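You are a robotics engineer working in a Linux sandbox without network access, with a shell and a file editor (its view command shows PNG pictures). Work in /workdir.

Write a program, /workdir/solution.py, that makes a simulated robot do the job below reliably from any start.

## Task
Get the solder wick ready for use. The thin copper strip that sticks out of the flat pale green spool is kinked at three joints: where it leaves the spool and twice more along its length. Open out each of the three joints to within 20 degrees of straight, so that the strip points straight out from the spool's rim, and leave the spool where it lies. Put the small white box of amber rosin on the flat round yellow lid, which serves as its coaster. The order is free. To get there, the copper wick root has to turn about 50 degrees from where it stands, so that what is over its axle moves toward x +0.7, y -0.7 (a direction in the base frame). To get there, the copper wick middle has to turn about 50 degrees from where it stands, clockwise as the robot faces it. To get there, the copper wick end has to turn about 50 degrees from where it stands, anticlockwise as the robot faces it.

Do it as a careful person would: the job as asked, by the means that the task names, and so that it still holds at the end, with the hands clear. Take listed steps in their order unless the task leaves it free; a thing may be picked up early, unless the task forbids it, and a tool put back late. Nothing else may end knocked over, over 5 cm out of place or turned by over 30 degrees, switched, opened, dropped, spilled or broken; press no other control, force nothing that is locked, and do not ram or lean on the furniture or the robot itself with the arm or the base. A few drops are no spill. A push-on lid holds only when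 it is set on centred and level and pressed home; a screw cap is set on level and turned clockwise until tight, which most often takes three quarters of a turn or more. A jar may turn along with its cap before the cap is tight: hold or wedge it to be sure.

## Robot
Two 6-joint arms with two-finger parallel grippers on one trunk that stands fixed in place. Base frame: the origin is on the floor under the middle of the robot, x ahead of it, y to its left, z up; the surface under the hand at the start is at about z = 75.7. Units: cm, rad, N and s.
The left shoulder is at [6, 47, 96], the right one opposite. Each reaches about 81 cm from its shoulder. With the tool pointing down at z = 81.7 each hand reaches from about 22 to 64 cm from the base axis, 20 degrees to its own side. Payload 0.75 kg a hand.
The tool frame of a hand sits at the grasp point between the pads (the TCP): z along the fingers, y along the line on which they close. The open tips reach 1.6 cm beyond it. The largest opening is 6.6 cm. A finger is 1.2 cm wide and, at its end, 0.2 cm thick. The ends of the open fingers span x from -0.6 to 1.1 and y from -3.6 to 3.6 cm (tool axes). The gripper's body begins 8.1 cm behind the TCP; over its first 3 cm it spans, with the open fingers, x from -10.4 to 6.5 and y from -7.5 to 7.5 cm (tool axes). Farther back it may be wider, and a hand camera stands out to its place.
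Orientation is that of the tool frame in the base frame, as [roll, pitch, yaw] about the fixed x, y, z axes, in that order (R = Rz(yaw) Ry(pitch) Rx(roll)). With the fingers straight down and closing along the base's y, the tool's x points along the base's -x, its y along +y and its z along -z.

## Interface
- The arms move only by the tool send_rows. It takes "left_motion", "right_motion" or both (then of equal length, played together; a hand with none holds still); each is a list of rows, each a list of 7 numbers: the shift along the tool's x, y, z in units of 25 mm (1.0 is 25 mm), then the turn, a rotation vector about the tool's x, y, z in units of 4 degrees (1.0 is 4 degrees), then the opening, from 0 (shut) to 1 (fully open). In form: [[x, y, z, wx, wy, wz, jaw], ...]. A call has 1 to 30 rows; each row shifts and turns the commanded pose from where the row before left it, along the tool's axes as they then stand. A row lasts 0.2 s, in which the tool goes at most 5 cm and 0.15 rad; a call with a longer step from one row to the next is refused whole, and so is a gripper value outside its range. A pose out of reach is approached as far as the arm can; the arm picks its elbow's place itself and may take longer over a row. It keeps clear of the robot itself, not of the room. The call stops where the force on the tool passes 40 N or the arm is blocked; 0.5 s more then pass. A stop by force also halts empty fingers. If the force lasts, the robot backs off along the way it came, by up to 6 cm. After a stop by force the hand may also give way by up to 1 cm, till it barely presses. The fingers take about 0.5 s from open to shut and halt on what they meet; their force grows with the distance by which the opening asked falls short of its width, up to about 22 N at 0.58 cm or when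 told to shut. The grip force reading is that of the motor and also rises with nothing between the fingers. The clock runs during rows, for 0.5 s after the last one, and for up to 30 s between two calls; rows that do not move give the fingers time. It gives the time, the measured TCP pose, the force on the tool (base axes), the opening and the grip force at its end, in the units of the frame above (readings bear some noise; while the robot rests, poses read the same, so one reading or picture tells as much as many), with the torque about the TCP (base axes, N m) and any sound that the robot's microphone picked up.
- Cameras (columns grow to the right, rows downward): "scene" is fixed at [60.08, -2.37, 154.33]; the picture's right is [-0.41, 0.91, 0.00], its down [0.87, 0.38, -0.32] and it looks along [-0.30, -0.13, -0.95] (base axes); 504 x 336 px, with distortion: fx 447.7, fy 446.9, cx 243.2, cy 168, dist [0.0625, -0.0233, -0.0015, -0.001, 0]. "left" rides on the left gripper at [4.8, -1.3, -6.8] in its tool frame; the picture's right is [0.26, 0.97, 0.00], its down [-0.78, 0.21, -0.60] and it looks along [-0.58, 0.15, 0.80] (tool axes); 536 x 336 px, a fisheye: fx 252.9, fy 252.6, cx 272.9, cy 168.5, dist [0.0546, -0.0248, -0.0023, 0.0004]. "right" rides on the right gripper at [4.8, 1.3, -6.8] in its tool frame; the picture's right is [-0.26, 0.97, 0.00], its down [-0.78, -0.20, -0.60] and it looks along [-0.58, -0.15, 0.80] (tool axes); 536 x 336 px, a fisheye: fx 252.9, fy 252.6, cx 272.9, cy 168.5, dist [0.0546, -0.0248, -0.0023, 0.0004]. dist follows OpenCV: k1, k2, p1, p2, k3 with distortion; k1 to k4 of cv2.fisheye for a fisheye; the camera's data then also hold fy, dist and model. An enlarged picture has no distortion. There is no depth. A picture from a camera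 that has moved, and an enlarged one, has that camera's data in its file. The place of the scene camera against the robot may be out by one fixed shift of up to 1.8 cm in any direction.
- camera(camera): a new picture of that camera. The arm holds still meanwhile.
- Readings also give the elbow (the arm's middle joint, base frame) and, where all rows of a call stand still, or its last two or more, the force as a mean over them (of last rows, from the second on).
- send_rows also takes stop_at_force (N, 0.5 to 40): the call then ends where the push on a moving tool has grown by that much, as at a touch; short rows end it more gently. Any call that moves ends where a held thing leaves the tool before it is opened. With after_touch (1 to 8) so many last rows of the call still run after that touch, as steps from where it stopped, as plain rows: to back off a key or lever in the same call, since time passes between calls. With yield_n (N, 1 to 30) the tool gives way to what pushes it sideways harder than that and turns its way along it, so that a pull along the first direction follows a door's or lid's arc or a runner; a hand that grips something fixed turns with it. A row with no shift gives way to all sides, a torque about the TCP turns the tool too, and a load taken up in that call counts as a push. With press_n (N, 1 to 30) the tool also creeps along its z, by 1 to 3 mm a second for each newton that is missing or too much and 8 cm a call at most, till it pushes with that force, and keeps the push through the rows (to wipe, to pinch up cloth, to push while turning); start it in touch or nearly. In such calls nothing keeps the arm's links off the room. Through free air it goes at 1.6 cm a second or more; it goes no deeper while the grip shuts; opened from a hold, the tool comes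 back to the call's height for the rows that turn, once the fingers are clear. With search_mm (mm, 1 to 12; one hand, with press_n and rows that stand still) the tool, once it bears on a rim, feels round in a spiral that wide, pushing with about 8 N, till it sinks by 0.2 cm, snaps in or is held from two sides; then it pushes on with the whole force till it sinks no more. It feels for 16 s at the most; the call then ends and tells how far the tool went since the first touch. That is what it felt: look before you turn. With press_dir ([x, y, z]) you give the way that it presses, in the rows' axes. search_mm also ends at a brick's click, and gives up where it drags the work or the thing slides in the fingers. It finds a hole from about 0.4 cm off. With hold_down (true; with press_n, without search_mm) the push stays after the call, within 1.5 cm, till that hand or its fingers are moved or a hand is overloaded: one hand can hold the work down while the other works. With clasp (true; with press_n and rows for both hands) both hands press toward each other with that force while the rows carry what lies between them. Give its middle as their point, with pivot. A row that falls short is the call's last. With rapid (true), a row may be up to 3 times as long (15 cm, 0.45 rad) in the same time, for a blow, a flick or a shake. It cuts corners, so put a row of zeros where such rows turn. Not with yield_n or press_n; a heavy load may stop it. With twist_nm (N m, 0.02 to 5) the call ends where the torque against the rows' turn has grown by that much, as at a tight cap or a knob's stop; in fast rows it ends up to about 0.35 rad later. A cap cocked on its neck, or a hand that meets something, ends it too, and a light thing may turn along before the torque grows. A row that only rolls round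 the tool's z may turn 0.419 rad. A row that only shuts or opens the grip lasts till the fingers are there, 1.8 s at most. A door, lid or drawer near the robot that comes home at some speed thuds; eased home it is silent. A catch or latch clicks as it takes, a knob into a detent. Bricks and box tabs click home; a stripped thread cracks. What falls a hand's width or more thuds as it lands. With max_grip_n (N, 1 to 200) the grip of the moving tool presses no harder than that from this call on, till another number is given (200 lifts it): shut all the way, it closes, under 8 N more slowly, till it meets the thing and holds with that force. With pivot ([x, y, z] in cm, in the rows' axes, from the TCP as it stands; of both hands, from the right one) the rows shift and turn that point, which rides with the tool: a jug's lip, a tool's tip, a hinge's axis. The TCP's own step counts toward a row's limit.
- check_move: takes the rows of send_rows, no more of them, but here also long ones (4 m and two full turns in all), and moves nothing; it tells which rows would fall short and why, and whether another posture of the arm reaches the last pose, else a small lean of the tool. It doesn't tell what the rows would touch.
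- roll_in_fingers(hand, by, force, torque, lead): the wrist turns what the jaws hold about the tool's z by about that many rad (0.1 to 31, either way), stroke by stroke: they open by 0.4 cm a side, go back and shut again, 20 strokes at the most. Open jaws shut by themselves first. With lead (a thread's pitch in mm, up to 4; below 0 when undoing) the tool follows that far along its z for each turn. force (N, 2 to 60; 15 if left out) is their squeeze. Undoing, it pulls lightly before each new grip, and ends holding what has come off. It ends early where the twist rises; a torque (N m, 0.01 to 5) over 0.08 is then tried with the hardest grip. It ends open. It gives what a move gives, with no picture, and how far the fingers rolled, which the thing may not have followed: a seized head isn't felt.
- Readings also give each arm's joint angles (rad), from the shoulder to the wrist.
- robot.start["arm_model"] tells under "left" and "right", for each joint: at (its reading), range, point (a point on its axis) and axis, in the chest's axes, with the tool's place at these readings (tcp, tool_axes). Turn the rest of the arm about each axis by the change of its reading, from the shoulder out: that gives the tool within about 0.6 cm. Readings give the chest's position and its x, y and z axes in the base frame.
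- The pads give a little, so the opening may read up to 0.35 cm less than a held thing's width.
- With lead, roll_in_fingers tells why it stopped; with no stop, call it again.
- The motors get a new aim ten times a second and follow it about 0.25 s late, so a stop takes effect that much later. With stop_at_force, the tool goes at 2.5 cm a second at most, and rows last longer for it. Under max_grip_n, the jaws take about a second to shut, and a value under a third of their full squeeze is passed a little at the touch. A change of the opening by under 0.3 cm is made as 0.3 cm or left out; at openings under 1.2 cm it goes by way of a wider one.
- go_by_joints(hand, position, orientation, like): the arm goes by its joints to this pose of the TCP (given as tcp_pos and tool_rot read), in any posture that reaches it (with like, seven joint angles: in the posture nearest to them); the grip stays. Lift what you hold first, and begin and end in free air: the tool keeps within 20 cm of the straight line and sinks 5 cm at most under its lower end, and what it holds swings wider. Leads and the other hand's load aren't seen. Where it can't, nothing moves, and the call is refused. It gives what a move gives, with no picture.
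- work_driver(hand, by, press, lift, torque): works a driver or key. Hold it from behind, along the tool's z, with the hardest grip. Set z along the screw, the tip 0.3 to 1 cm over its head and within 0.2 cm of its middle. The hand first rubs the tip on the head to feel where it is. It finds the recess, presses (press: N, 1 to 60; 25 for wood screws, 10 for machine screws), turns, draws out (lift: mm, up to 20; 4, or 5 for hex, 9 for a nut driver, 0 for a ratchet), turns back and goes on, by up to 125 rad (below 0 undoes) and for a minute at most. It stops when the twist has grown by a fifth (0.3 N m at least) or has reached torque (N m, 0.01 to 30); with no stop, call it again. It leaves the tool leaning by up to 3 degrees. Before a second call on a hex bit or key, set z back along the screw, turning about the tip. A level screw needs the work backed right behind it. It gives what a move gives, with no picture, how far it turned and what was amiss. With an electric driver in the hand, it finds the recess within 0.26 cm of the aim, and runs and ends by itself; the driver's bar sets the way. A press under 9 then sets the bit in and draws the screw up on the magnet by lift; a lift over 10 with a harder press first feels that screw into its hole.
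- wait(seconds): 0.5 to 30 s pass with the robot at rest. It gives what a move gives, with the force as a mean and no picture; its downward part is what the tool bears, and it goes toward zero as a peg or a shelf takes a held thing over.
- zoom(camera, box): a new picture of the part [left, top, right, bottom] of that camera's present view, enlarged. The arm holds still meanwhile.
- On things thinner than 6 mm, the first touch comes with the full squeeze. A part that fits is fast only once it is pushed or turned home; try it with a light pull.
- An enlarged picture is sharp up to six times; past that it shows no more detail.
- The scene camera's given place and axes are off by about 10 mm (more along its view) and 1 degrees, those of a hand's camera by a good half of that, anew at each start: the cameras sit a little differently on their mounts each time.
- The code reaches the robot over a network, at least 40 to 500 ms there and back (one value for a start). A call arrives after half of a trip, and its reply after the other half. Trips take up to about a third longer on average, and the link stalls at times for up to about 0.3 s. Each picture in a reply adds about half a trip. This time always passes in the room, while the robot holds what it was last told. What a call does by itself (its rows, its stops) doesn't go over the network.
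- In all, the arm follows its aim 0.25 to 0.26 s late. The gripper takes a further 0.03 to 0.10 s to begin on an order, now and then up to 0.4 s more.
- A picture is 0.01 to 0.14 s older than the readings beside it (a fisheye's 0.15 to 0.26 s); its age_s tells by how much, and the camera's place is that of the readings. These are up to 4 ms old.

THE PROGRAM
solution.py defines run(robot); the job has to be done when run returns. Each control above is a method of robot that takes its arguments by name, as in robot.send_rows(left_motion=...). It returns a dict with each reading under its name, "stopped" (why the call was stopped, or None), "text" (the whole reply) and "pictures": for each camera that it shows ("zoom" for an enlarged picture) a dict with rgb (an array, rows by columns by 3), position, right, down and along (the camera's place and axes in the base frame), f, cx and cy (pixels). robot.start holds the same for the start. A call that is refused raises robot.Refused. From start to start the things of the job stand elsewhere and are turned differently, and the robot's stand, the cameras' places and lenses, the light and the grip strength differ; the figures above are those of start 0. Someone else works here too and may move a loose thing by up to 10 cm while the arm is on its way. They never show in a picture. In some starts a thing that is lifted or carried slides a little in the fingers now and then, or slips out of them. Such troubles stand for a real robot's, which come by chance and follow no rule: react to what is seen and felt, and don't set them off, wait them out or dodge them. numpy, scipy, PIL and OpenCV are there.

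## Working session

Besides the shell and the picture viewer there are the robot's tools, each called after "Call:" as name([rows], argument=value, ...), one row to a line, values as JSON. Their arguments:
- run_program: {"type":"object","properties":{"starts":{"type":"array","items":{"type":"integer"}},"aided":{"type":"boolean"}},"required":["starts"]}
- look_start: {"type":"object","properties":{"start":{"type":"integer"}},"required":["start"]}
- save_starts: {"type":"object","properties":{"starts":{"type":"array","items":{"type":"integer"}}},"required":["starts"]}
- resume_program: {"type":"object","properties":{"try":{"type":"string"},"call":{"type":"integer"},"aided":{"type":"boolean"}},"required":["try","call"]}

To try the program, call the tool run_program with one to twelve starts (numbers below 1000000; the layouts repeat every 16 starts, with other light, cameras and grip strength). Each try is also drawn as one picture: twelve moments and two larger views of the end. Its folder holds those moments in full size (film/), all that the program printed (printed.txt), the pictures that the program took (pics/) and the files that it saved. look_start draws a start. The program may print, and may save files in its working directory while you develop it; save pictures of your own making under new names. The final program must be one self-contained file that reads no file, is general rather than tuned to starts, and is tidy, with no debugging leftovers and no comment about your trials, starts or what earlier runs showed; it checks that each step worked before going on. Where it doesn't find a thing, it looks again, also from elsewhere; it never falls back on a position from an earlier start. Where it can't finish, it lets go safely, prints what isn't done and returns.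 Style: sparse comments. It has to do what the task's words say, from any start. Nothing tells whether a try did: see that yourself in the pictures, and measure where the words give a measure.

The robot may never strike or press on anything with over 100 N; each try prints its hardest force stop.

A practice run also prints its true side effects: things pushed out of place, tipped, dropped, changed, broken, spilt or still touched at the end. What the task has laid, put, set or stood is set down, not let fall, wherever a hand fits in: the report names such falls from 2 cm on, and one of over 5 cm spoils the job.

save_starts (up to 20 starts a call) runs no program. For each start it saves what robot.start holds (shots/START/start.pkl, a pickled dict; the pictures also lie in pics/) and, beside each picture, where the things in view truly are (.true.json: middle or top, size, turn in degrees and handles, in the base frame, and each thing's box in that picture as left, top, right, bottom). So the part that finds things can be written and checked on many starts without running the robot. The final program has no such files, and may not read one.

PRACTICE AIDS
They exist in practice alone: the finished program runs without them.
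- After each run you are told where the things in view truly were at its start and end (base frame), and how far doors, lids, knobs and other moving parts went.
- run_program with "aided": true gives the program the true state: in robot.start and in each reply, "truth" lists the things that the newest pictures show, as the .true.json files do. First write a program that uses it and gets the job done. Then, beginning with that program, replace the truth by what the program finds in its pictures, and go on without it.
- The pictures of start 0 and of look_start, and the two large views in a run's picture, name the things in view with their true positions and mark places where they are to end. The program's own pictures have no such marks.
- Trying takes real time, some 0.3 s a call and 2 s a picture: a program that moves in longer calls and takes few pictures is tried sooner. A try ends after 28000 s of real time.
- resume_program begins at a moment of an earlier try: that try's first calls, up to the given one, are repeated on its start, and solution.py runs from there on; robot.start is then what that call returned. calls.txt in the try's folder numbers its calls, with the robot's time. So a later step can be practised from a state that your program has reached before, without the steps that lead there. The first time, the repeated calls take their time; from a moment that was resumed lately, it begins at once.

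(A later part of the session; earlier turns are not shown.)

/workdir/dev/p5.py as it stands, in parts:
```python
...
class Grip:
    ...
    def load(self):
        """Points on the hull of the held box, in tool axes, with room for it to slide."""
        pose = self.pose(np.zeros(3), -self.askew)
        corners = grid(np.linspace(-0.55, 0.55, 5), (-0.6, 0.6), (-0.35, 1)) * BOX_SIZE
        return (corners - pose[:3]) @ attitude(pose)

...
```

Call:
run_program(starts=[193,196,197,198,199,200,201,202])

```text
start 193: the program ran to its end; ended at 204 s after 157 calls; force stops 0; side effects: none; picture: runs/045_start193/film.png
truly, at the start (base frame, cm): copper wick root middle [48.5, -8.3, 75.9], turned to 49.9 degrees (shut -60.0, open 60.0); copper wick middle middle [49.4, -9.2, 76.5], turned to -50.0 degrees (shut -60.0, open 60.0); rosin box middle [55.8, -6.5, 76.1], turned 11.0 degrees; flux tub lid middle [55.5, 0.0, 75.4], turned -90.0 degrees; ring light switch middle [47.9, -41.2, 102.3], turned to 44.0 degrees (shut 0.0, open 44.0); flux paste tub middle [45.8, -32.8, 77.8], turned -25.0 degrees; dust blower middle [41.8, -39.7, 78.8]; microscope head middle [41.2, -45.0, 104.8], slid to -0.0 (shut -2.0, open 2.0); battery cell pack middle [58.0, -34.4, 78.2], turned -90.0 degrees; microscope cord middle [63.3, -36.9, 85.1]; heat tape roll middle [56.9, -34.5, 77.0], turned -90.0 degrees; focus knob middle [51.1, -52.6, 96.5], turned to -0.2 degrees (shut -300.0, open 300.0); grey chip middle [44.6, -49.2, 76.1], turned -94.0 degrees; green chip middle [45.8, -50.6, 76.1], turned -94.0 degrees; solder paste jar middle [41.6, -53.0, 77.5], turned 10.0 degrees; paste jar lid middle [48.5, -53.1, 76.4], turned -90.0 degrees
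truly, at the end (base frame, cm): rosin box middle [55.4, 0.2, 77.0], turned 40.0 degrees; flux tub lid middle [55.4, 0.1, 75.4], turned -90.0 degrees; zoom knob middle [37.2, -47.3, 99.7], turned to 0.0 degrees (shut 0.0, open 270.0); microscope head middle [41.2, -45.0, 104.8], slid to -0.0 (shut -2.0, open 2.0); ring light thumbscrew middle [38.8, -49.3, 97.1], turned to -0.0 degrees (shut 0.0, open 360.0); dust blower middle [41.8, -39.7, 78.8]; flux paste tub middle [45.8, -32.8, 77.8], turned -25.0 degrees; ring light switch middle [47.9, -41.2, 102.3], turned to 44.0 degrees (shut 0.0, open 44.0); solder wick spool middle [47.1, -6.0, 75.4], turned -89.0 degrees
truly, parts that move: copper wick root turns from -60 (shut) to 60 (open) degrees: 49.9 at the start, -9.6 to 49.9 on the way, -8.4 at the end; copper wick middle turns from -60 (shut) to 60 (open) degrees: -50 at the start, -52 to 10.3 on the way, 7.1 at the end; ring light switch turns from 0 (shut) to 44 (open) degrees: 44 at the start, 44 to 44 on the way, 44 at the end; microscope head slides from -20 (shut) to 20 (open) mm: -0 at the start, -0 to -0 on the way, -0 at the end; focus knob turns from -300 (shut) to 300 (open) degrees: -0.2 at the start, -0.2 to -0.2 on the way, -0.2 at the end; cameras drawer slides from 0 (shut) to 95 (open) mm: 0 at the start, 0 to 0 on the way, 0 at the end; speakers drawer slides from 0 (shut) to 95 (open) mm: 0 at the start, 0 to 0 on the way, 0 at the end; motors drawer slides from 0 (shut) to 95 (open) mm: 0 at the start, 0 to 0 on the way, 0 at the end
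The strip is straight and the box stands on the lid.

start 196: the program ran to its end; ended at 274 s after 164 calls; force stops 0; side effects: none; picture: runs/045_start196/film.png
truly, at the start (base frame, cm): copper wick root middle [38.5, -13.3, 75.9], turned to 49.9 degrees (shut -60.0, open 60.0); copper wick middle middle [39.4, -14.2, 76.5], turned to -50.0 degrees (shut -60.0, open 60.0); copper wick end middle [40.3, -15.2, 77.2], turned to 50.0 degrees (shut -60.0, open 60.0); rosin box middle [47.1, -16.3, 76.1], turned -48.0 degrees; flux tub lid middle [53.3, -5.0, 75.4], turned -90.0 degrees; ring light switch middle [38.0, -46.2, 102.2], turned to 44.0 degrees (shut 0.0, open 44.0); microscope head middle [31.2, -50.0, 104.7], slid to -0.09 (shut -2.0, open 2.0); zoom knob middle [27.2, -52.3, 99.6], turned to 0.0 degrees (shut 0.0, open 270.0); flux paste tub middle [36.1, -37.2, 77.8], turned 71.0 degrees; solder wick spool middle [37.0, -11.0, 75.4], turned -90.0 degrees; dust blower middle [31.8, -44.7, 78.8]; microscope cord middle [53.3, -42.0, 85.0]; battery cell pack middle [48.0, -39.4, 78.2], turned -90.0 degrees; heat tape roll middle [46.9, -39.5, 77.0], turned -90.0 degrees; speakers drawer middle [67.6, 1.3, 86.1], slid to 0.0 (shut 0.0, open 9.5); cameras drawer middle [67.6, 8.0, 86.1], slid to 0.0 (shut 0.0, open 9.5)
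truly, at the end (base frame, cm): copper wick root middle [38.5, -13.7, 75.2], turned to -9.3 degrees (shut -60.0, open 60.0); copper wick middle middle [39.6, -14.9, 75.0], turned to 8.9 degrees (shut -60.0, open 60.0); copper wick end middle [40.7, -16.2, 75.0], turned to 0.2 degrees (shut -60.0, open 60.0); rosin box middle [53.6, -5.0, 77.0], turned 2.0 degrees; flux tub lid middle [53.4, -4.9, 75.4], turned -90.0 degrees; solder wick spool middle [36.9, -11.3, 75.4], turned -91.0 degrees; flux paste tub middle [36.1, -37.2, 77.8], turned 71.0 degrees; microscope head middle [31.2, -50.0, 104.7], slid to -0.09 (shut -2.0, open 2.0); ring light switch middle [38.0, -46.2, 102.2], turned to 44.0 degrees (shut 0.0, open 44.0); dust blower middle [31.8, -44.7, 78.8]
truly, parts that move: copper wick root turns from -60 (shut) to 60 (open) degrees: 49.9 at the start, -9.7 to 49.9 on the way, -9.3 at the end; copper wick middle turns from -60 (shut) to 60 (open) degrees: -50 at the start, -54 to 11.4 on the way, 8.9 at the end; copper wick end turns from -60 (shut) to 60 (open) degrees: 50 at the start, 0.2 to 50 on the way, 0.2 at the end; ring light switch turns from 0 (shut) to 44 (open) degrees: 44 at the start, 44 to 44 on the way, 44 at the end; microscope head slides from -20 (shut) to 20 (open) mm: -0.9 at the start, -0.9 to -0.9 on the way, -0.9 at the end; zoom knob turns from 0 (shut) to 270 (open) degrees: 0 at the start, 0 to 0 on the way, 0 at the end; speakers drawer slides from 0 (shut) to 95 (open) mm: 0 at the start, 0 to 0 on the way, 0 at the end; cameras drawer slides from 0 (shut) to 95 (open) mm: 0 at the start, 0 to 0 on the way, 0 at the end
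The strip is straight and the box stands on the lid.

start 197: the program ran to its end; ended at 261 s after 217 calls; force stops 0; side effects: none; picture: runs/045_start197/film.png
truly, at the start (base frame, cm): rosin box middle [57.7, -20.1, 76.1], turned 74.0 degrees; flux tub lid middle [56.0, -5.0, 75.4], turned -90.0 degrees; microscope head middle [41.2, -50.0, 104.8], slid to -0.0 (shut -2.0, open 2.0); flux paste tub middle [46.9, -36.4, 77.8], turned 164.0 degrees; dust blower middle [41.8, -44.7, 78.8]; solder wick spool middle [47.0, -11.0, 75.4], turned -90.0 degrees; battery cell pack middle [58.0, -39.4, 78.2], turned -90.0 degrees; heat tape roll middle [56.9, -39.5, 77.0], turned -90.0 degrees; microscope cord middle [63.3, -41.9, 85.1]; solder paste jar middle [41.6, -58.0, 77.5], turned 10.0 degrees; soldering iron middle [32.1, -64.5, 76.4], turned 180.0 degrees; ports drawer middle [70.3, -12.1, 86.1], slid to 0.0 (shut 0.0, open 9.5)
truly, at the end (base frame, cm): rosin box middle [56.2, -4.7, 77.0], turned 101.0 degrees; flux tub lid middle [56.1, -4.9, 75.4], turned -90.0 degrees; solder wick spool middle [46.6, -11.3, 75.4], turned -90.0 degrees; microscope head middle [41.2, -50.0, 104.8], slid to -0.0 (shut -2.0, open 2.0); dust blower middle [41.8, -44.7, 78.8]; flux paste tub middle [46.9, -36.4, 77.8], turned 164.0 degrees; ring light thumbscrew middle [38.8, -54.3, 97.1], turned to -0.0 degrees (shut 0.0, open 360.0)
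truly, parts that move: microscope head slides from -20 (shut) to 20 (open) mm: -0 at the start, -0 to -0 on the way, -0 at the end; ports drawer slides from 0 (shut) to 95 (open) mm: 0 at the start, 0 to 0 on the way, 0 at the end; copper wick root turns from -60 (shut) to 60 (open) degrees: 49.9 at the start, -9.7 to 49.9 on the way, -8.3 at the end; copper wick middle turns from -60 (shut) to 60 (open) degrees: -50 at the start, -54 to 11.2 on the way, 6.8 at the end; copper wick end turns from -60 (shut) to 60 (open) degrees: 50 at the start, 1.3 to 50 on the way, 1.4 at the end; motors drawer slides from 0 (shut) to 95 (open) mm: 0 at the start, 0 to 0 on the way, 0 at the end; trays drawer slides from 0 (shut) to 95 (open) mm: 0 at the start, 0 to 0 on the way, 0 at the end; speakers drawer slides from 0 (shut) to 95 (open) mm: 0 at the start, 0 to 0 on the way, 0 at the end
Looking again: the right camera lost the box
The strip is straight and the box stands on the lid.

start 198: the program ran to its end; ended at 244 s after 205 calls; force stops 0; side effects: none; picture: runs/045_start198/film.png
truly, at the start (base frame, cm): copper wick root middle [43.5, -8.2, 75.9], turned to 49.9 degrees (shut -60.0, open 60.0); copper wick middle middle [44.4, -9.2, 76.5], turned to -50.0 degrees (shut -60.0, open 60.0); copper wick end middle [45.3, -10.2, 77.2], turned to 50.0 degrees (shut -60.0, open 60.0); rosin box middle [49.6, -9.1, 76.1], turned -59.0 degrees; flux tub lid middle [54.0, 4.2, 75.4], turned -90.0 degrees; flux paste tub middle [40.6, -31.9, 77.8], turned -145.0 degrees; microscope head middle [36.2, -45.0, 104.8], slid to -0.0 (shut -2.0, open 2.0); dust blower middle [36.8, -39.6, 78.8]; battery cell pack middle [53.0, -34.3, 78.2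], turned -90.0 degrees; solder wick spool middle [42.0, -6.0, 75.4], turned -90.0 degrees; heat tape roll middle [51.9, -34.5, 77.0], turned -90.0 degrees; microscope cord middle [58.3, -36.9, 85.1]; speakers drawer middle [68.3, 10.6, 86.1], slid to 0.0 (shut 0.0, open 9.5); cameras drawer middle [68.3, 17.3, 86.1], slid to 0.0 (shut 0.0, open 9.5); motors drawer middle [68.3, 3.9, 86.1], slid to 0.0 (shut 0.0, open 9.5); shields drawer middle [68.3, 10.6, 81.4], slid to 0.0 (shut 0.0, open 9.5)
truly, at the end (base frame, cm): copper wick root middle [43.8, -8.7, 75.2], turned to -8.8 degrees (shut -60.0, open 60.0); copper wick middle middle [44.9, -9.8, 75.1], turned to 8.0 degrees (shut -60.0, open 60.0); copper wick end middle [46.0, -11.2, 75.0], turned to 0.7 degrees (shut -60.0, open 60.0); rosin box middle [54.3, 4.2, 77.0], turned 42.0 degrees; flux tub lid middle [54.0, 4.2, 75.4], turned -90.0 degrees; microscope head middle [36.2, -45.0, 104.8], slid to -0.0 (shut -2.0, open 2.0); flux paste tub middle [40.6, -31.9, 77.8], turned -145.0 degrees; dust blower middle [36.8, -39.6, 78.8]; solder wick spool middle [42.1, -6.3, 75.4], turned -90.0 degrees
truly, parts that move: copper wick root turns from -60 (shut) to 60 (open) degrees: 49.9 at the start, -10.3 to 50.8 on the way, -8.8 at the end; copper wick middle turns from -60 (shut) to 60 (open) degrees: -50 at the start, -53.6 to 11.6 on the way, 8 at the end; copper wick end turns from -60 (shut) to 60 (open) degrees: 50 at the start, 0.7 to 50 on the way, 0.7 at the end; microscope head slides from -20 (shut) to 20 (open) mm: -0 at the start, -0 to -0 on the way, -0 at the end; speakers drawer slides from 0 (shut) to 95 (open) mm: 0 at the start, 0 to 0 on the way, 0 at the end; cameras drawer slides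 from 0 (shut) to 95 (open) mm: 0 at the start, 0 to 0 on the way, 0 at the end; motors drawer slides from 0 (shut) to 95 (open) mm: 0 at the start, 0 to 0 on the way, 0 at the end; shields drawer slides from 0 (shut) to 95 (open) mm: 0 at the start, 0 to 0 on the way, 0 at the end
The strip is straight and the box stands on the lid.

start 199: the program ran to its end; ended at 238 s after 176 calls; force stops 0; side effects: none; picture: runs/045_start199/film.png
truly, at the start (base frame, cm): rosin box middle [53.2, -21.9, 76.1], turned 33.0 degrees; flux tub lid middle [50.9, 0.0, 75.4], turned -90.0 degrees; ring light switch middle [42.9, -41.2, 102.3], turned to 44.0 degrees (shut 0.0, open 44.0); flux paste tub middle [41.5, -30.7, 77.8], turned -74.0 degrees; dust blower middle [36.8, -39.7, 78.8]; microscope head middle [36.2, -45.0, 104.8], slid to -0.0 (shut -2.0, open 2.0); solder wick spool middle [42.0, -6.0, 75.4], turned -90.0 degrees; battery cell pack middle [53.0, -34.3, 78.2], turned -90.0 degrees; heat tape roll middle [51.9, -34.5, 77.0], turned -90.0 degrees; focus knob middle [46.1, -52.6, 96.5], turned to -0.2 degrees (shut -300.0, open 300.0); microscope cord middle [58.3, -36.9, 85.1]; grey chip middle [39.6, -49.2, 76.1], turned -94.0 degrees; green chip middle [40.8, -50.6, 76.1], turned -94.0 degrees; solder paste jar middle [36.6, -53.0, 77.5], turned 10.0 degrees; speakers drawer middle [65.2, 6.3, 86.1], slid to 0.0 (shut 0.0, open 9.5); motors drawer middle [65.2, -0.4, 86.1], slid to 0.0 (shut 0.0, open 9.5)
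truly, at the end (base frame, cm): rosin box middle [50.9, -0.1, 77.0], turned 100.0 degrees; flux tub lid middle [50.7, -0.1, 75.4], turned -90.0 degrees; microscope head middle [36.2, -45.0, 104.8], slid to -0.0 (shut -2.0, open 2.0); dust blower middle [36.8, -39.7, 78.8]; flux paste tub middle [41.5, -30.7, 77.8], turned -74.0 degrees; ring light switch middle [42.9, -41.2, 102.3], turned to 44.0 degrees (shut 0.0, open 44.0); solder wick spool middle [42.1, -6.3, 75.4], turned -92.0 degrees
truly, parts that move: ring light switch turns from 0 (shut) to 44 (open) degrees: 44 at the start, 44 to 44 on the way, 44 at the end; microscope head slides from -20 (shut) to 20 (open) mm: -0 at the start, -0 to -0 on the way, -0 at the end; focus knob turns from -300 (shut) to 300 (open) degrees: -0.2 at the start, -0.2 to -0.2 on the way, -0.2 at the end; speakers drawer slides from 0 (shut) to 95 (open) mm: 0 at the start, 0 to 0 on the way, 0 at the end; motors drawer slides from 0 (shut) to 95 (open) mm: 0 at the start, 0 to 0 on the way, 0 at the end; cameras drawer slides from 0 (shut) to 95 (open) mm: 0 at the start, 0 to 0 on the way, 0 at the end; ports drawer slides from 0 (shut) to 95 (open) mm: 0 at the start, 0 to 0 on the way, 0 at the end; shields drawer slides from 0 (shut) to 95 (open) mm: 0 at the start, 0 to 0 on the way, 0 at the end
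The strip is straight and the box stands on the lid.

start 200: the program ran to its end; ended at 208 s after 154 calls; force stops 0; side effects: none; picture: runs/045_start200/film.png
truly, at the start (base frame, cm): copper wick root middle [43.5, -13.2, 75.9], turned to 49.9 degrees (shut -60.0, open 60.0); copper wick middle middle [44.4, -14.2, 76.5], turned to -50.0 degrees (shut -60.0, open 60.0); copper wick end middle [45.3, -15.2, 77.2], turned to 50.0 degrees (shut -60.0, open 60.0); rosin box middle [56.8, -9.5, 76.1], turned 110.0 degrees; flux tub lid middle [54.0, -1.1, 75.4], turned -90.0 degrees; flux paste tub middle [41.3, -35.0, 77.8], turned -57.0 degrees; dust blower middle [36.8, -44.6, 78.8]; battery cell pack middle [53.0, -39.3, 78.2], turned -90.0 degrees; microscope head middle [36.2, -50.0, 104.8], slid to -0.0 (shut -2.0, open 2.0); microscope cord middle [58.3, -41.9, 85.1]; heat tape roll middle [51.9, -39.5, 77.0], turned -90.0 degrees; solder wick spool middle [42.0, -11.0, 75.4], turned -90.0 degrees; focus knob middle [46.1, -57.6, 96.5], turned to -0.2 degrees (shut -300.0, open 300.0); grey chip middle [39.6, -54.2, 76.1], turned -94.0 degrees; green chip middle [40.8, -55.6, 76.1], turned -94.0 degrees; solder paste jar middle [36.6, -58.0, 77.5], turned 10.0 degrees
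truly, at the end (base frame, cm): copper wick root middle [44.6, -13.2, 75.2], turned to -9.1 degrees (shut -60.0, open 60.0); copper wick end middle [46.8, -15.6, 75.0], turned to 0.2 degrees (shut -60.0, open 60.0); rosin box middle [54.5, -0.9, 77.0], turned 110.0 degrees; flux tub lid middle [54.1, -1.0, 75.4], turned -90.0 degrees; solder wick spool middle [42.8, -10.8, 75.4], turned -88.0 degrees; flux paste tub middle [41.3, -35.0, 77.8], turned -57.0 degrees; microscope head middle [36.2, -50.0, 104.8], slid to -0.0 (shut -2.0, open 2.0); dust blower middle [36.8, -44.6, 78.8]
truly, parts that move: copper wick root turns from -60 (shut) to 60 (open) degrees: 49.9 at the start, -9.8 to 49.9 on the way, -9.1 at the end; copper wick middle turns from -60 (shut) to 60 (open) degrees: -50 at the start, -56.8 to 10 on the way, 8.7 at the end; copper wick end turns from -60 (shut) to 60 (open) degrees: 50 at the start, 0.2 to 50 on the way, 0.2 at the end; microscope head slides from -20 (shut) to 20 (open) mm: -0 at the start, -0 to -0 on the way, -0 at the end; focus knob turns from -300 (shut) to 300 (open) degrees: -0.2 at the start, -0.2 to -0.2 on the way, -0.2 at the end; speakers drawer slides from 0 (shut) to 95 (open) mm: 0 at the start, 0 to 0 on the way, 0 at the end; motors drawer slides from 0 (shut) to 95 (open) mm: 0 at the start, 0 to 0 on the way, 0 at the end; cameras drawer slides from 0 (shut) to 95 (open) mm: 0 at the start, 0 to 0 on the way, 0 at the end
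The strip is straight and the box stands on the lid.

start 201: the program ran to its end; ended at 184 s after 161 calls; force stops 0; side effects: none; picture: runs/045_start201/film.png
truly, at the start (base frame, cm): rosin box middle [49.7, 2.0, 76.1], turned -106.0 degrees; flux tub lid middle [51.0, 10.0, 75.4], turned -90.0 degrees; microscope head middle [36.2, -35.0, 104.8], slid to -0.0 (shut -2.0, open 2.0); zoom knob middle [32.2, -37.3, 99.7], turned to 0.0 degrees (shut 0.0, open 270.0); flux paste tub middle [36.5, -20.2, 77.8], turned 138.0 degrees; ring light thumbscrew middle [33.8, -39.3, 97.1], turned to -0.0 degrees (shut 0.0, open 360.0); dust blower middle [36.8, -29.7, 78.8]; solder wick spool middle [42.0, 4.0, 75.4], turned -90.0 degrees; battery cell pack middle [53.0, -24.3, 78.2], turned -90.0 degrees; heat tape roll middle [51.9, -24.5, 77.0], turned -90.0 degrees; microscope cord middle [58.3, -26.9, 85.1]; motors drawer middle [65.3, 9.6, 86.1], slid to 0.0 (shut 0.0, open 9.5); speakers drawer middle [65.3, 16.3, 86.1], slid to 0.0 (shut 0.0, open 9.5); ports drawer middle [65.3, 2.9, 86.1], slid to 0.0 (shut 0.0, open 9.5); grey chip middle [39.6, -39.2, 76.1], turned -94.0 degrees; cameras drawer middle [65.3, 23.0, 86.1], slid to 0.0 (shut 0.0, open 9.5)
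truly, at the end (base frame, cm): rosin box middle [51.2, 10.0, 77.0], turned -87.0 degrees; flux tub lid middle [51.2, 9.9, 75.4], turned -90.0 degrees; zoom knob middle [32.2, -37.3, 99.7], turned to 0.0 degrees (shut 0.0, open 270.0); microscope head middle [36.2, -35.0, 104.8], slid to -0.0 (shut -2.0, open 2.0); ring light thumbscrew middle [33.8, -39.3, 97.1], turned to -0.0 degrees (shut 0.0, open 360.0); flux paste tub middle [36.5, -20.2, 77.8], turned 138.0 degrees; dust blower middle [36.8, -29.7, 78.8]; solder wick spool middle [41.5, 4.7, 75.4], turned -89.0 degrees; solder paste jar middle [36.6, -43.0, 77.5], turned 10.0 degrees; grey chip middle [39.6, -39.2, 76.1], turned -94.0 degrees; soldering iron middle [27.1, -49.5, 76.4], turned 180.0 degrees; green chip middle [40.8, -40.6, 76.1], turned -94.0 degrees
truly, parts that move: microscope head slides from -20 (shut) to 20 (open) mm: -0 at the start, -0 to -0 on the way, -0 at the end; zoom knob turns from 0 (shut) to 270 (open) degrees: 0 at the start, 0 to 0 on the way, 0 at the end; ring light thumbscrew turns from 0 (shut) to 360 (open) degrees: -0 at the start, -0 to -0 on the way, -0 at the end; motors drawer slides from 0 (shut) to 95 (open) mm: 0 at the start, 0 to 0 on the way, 0 at the end; speakers drawer slides from 0 (shut) to 95 (open) mm: 0 at the start, 0 to 0 on the way, 0 at the end; ports drawer slides from 0 (shut) to 95 (open) mm: 0 at the start, 0 to 0 on the way, 0 at the end; cameras drawer slides from 0 (shut) to 95 (open) mm: 0 at the start, 0 to 0 on the way, 0 at the end; trays drawer slides from 0 (shut) to 95 (open) mm: 0 at the start, 0 to 0 on the way, 0 at the end
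The strip is straight and the box stands on the lid.

start 202: the simulator could not run this start; take another
```

```bash
cd /workdir/dev; cat strips.py; cat > lastst.py <<'E'
import sys, glob, json, numpy as np
from PIL import Image, ImageDraw
tiles=[]
for r in sys.argv[1:]:
    d=glob.glob('/workdir/runs/*'+r)[-1] if not r[0]=='/' else r
    d=sorted(glob.glob('/workdir/runs/*'+r))[-1]
    best=None
    for f in sorted(glob.glob(d+'/pics/*_zoom.json')):
        j=json.load(open(f))
        if j['position'][2]>95: continue
        a=np.array(Image.open(f[:-4]+'png').convert('RGB')).astype(float)+4
        g=((a[...,1]>1.15*a[...,0])&(a[...,2]>a[...,0])&(a[...,2]<1.08*a[...,1])&(a[...,1]>60)).mean()
        if g>0.012 and j['position'][2]<92: best=f
    im=Image.open(best[:-4]+'png').convert('RGB'); im.thumbnail((480,480)); ImageDraw.Draw(im).text((4,4),best.split('/')[-3]+' '+best.split('/')[-1],fill=(255,0,0)); tiles.append(im)
n=min(len(tiles),4); W=Image.new('RGB',(480*n,480*((len(tiles)+n-1)//n)))
for i,t in enumerate(tiles): W.paste(t,(480*(i%n),480*(i//n)))
W.save('/tmp/m.png')
E
python3 lastst.py start193 start199 start201
```

```text
import sys, glob, json, os, cv2, numpy as np
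def last_strip(d):
    js=sorted(glob.glob(d+'/pics/*_zoom.json'))
    hand=[]
    for j in js:
        m=json.load(open(j))
        hand.append((j,m))
    out=[]
    for j,m in hand:
        if m['position'][2]>120: continue
        im=cv2.imread(j[:-5]+'.png').astype(np.float32)+4
        b,g,r=im[...,0],im[...,1],im[...,2]
        # green fraction
        w=np.median(im.reshape(-1,3),0)
        red=np.log(r/w[2])-np.log(g/w[1]); blue=np.log(b/w[0])-np.log(g/w[1])
        gr=((red<-0.12)&(blue<0.1)&(blue>0.75*red)).mean()
        out.append((j,gr))
    return out
if __name__=='__main__':
    for d in sys.argv[1:]:
        print(d,[(os.path.basename(j)[:3],round(float(g),2)) for j,g in last_strip(d)])
```

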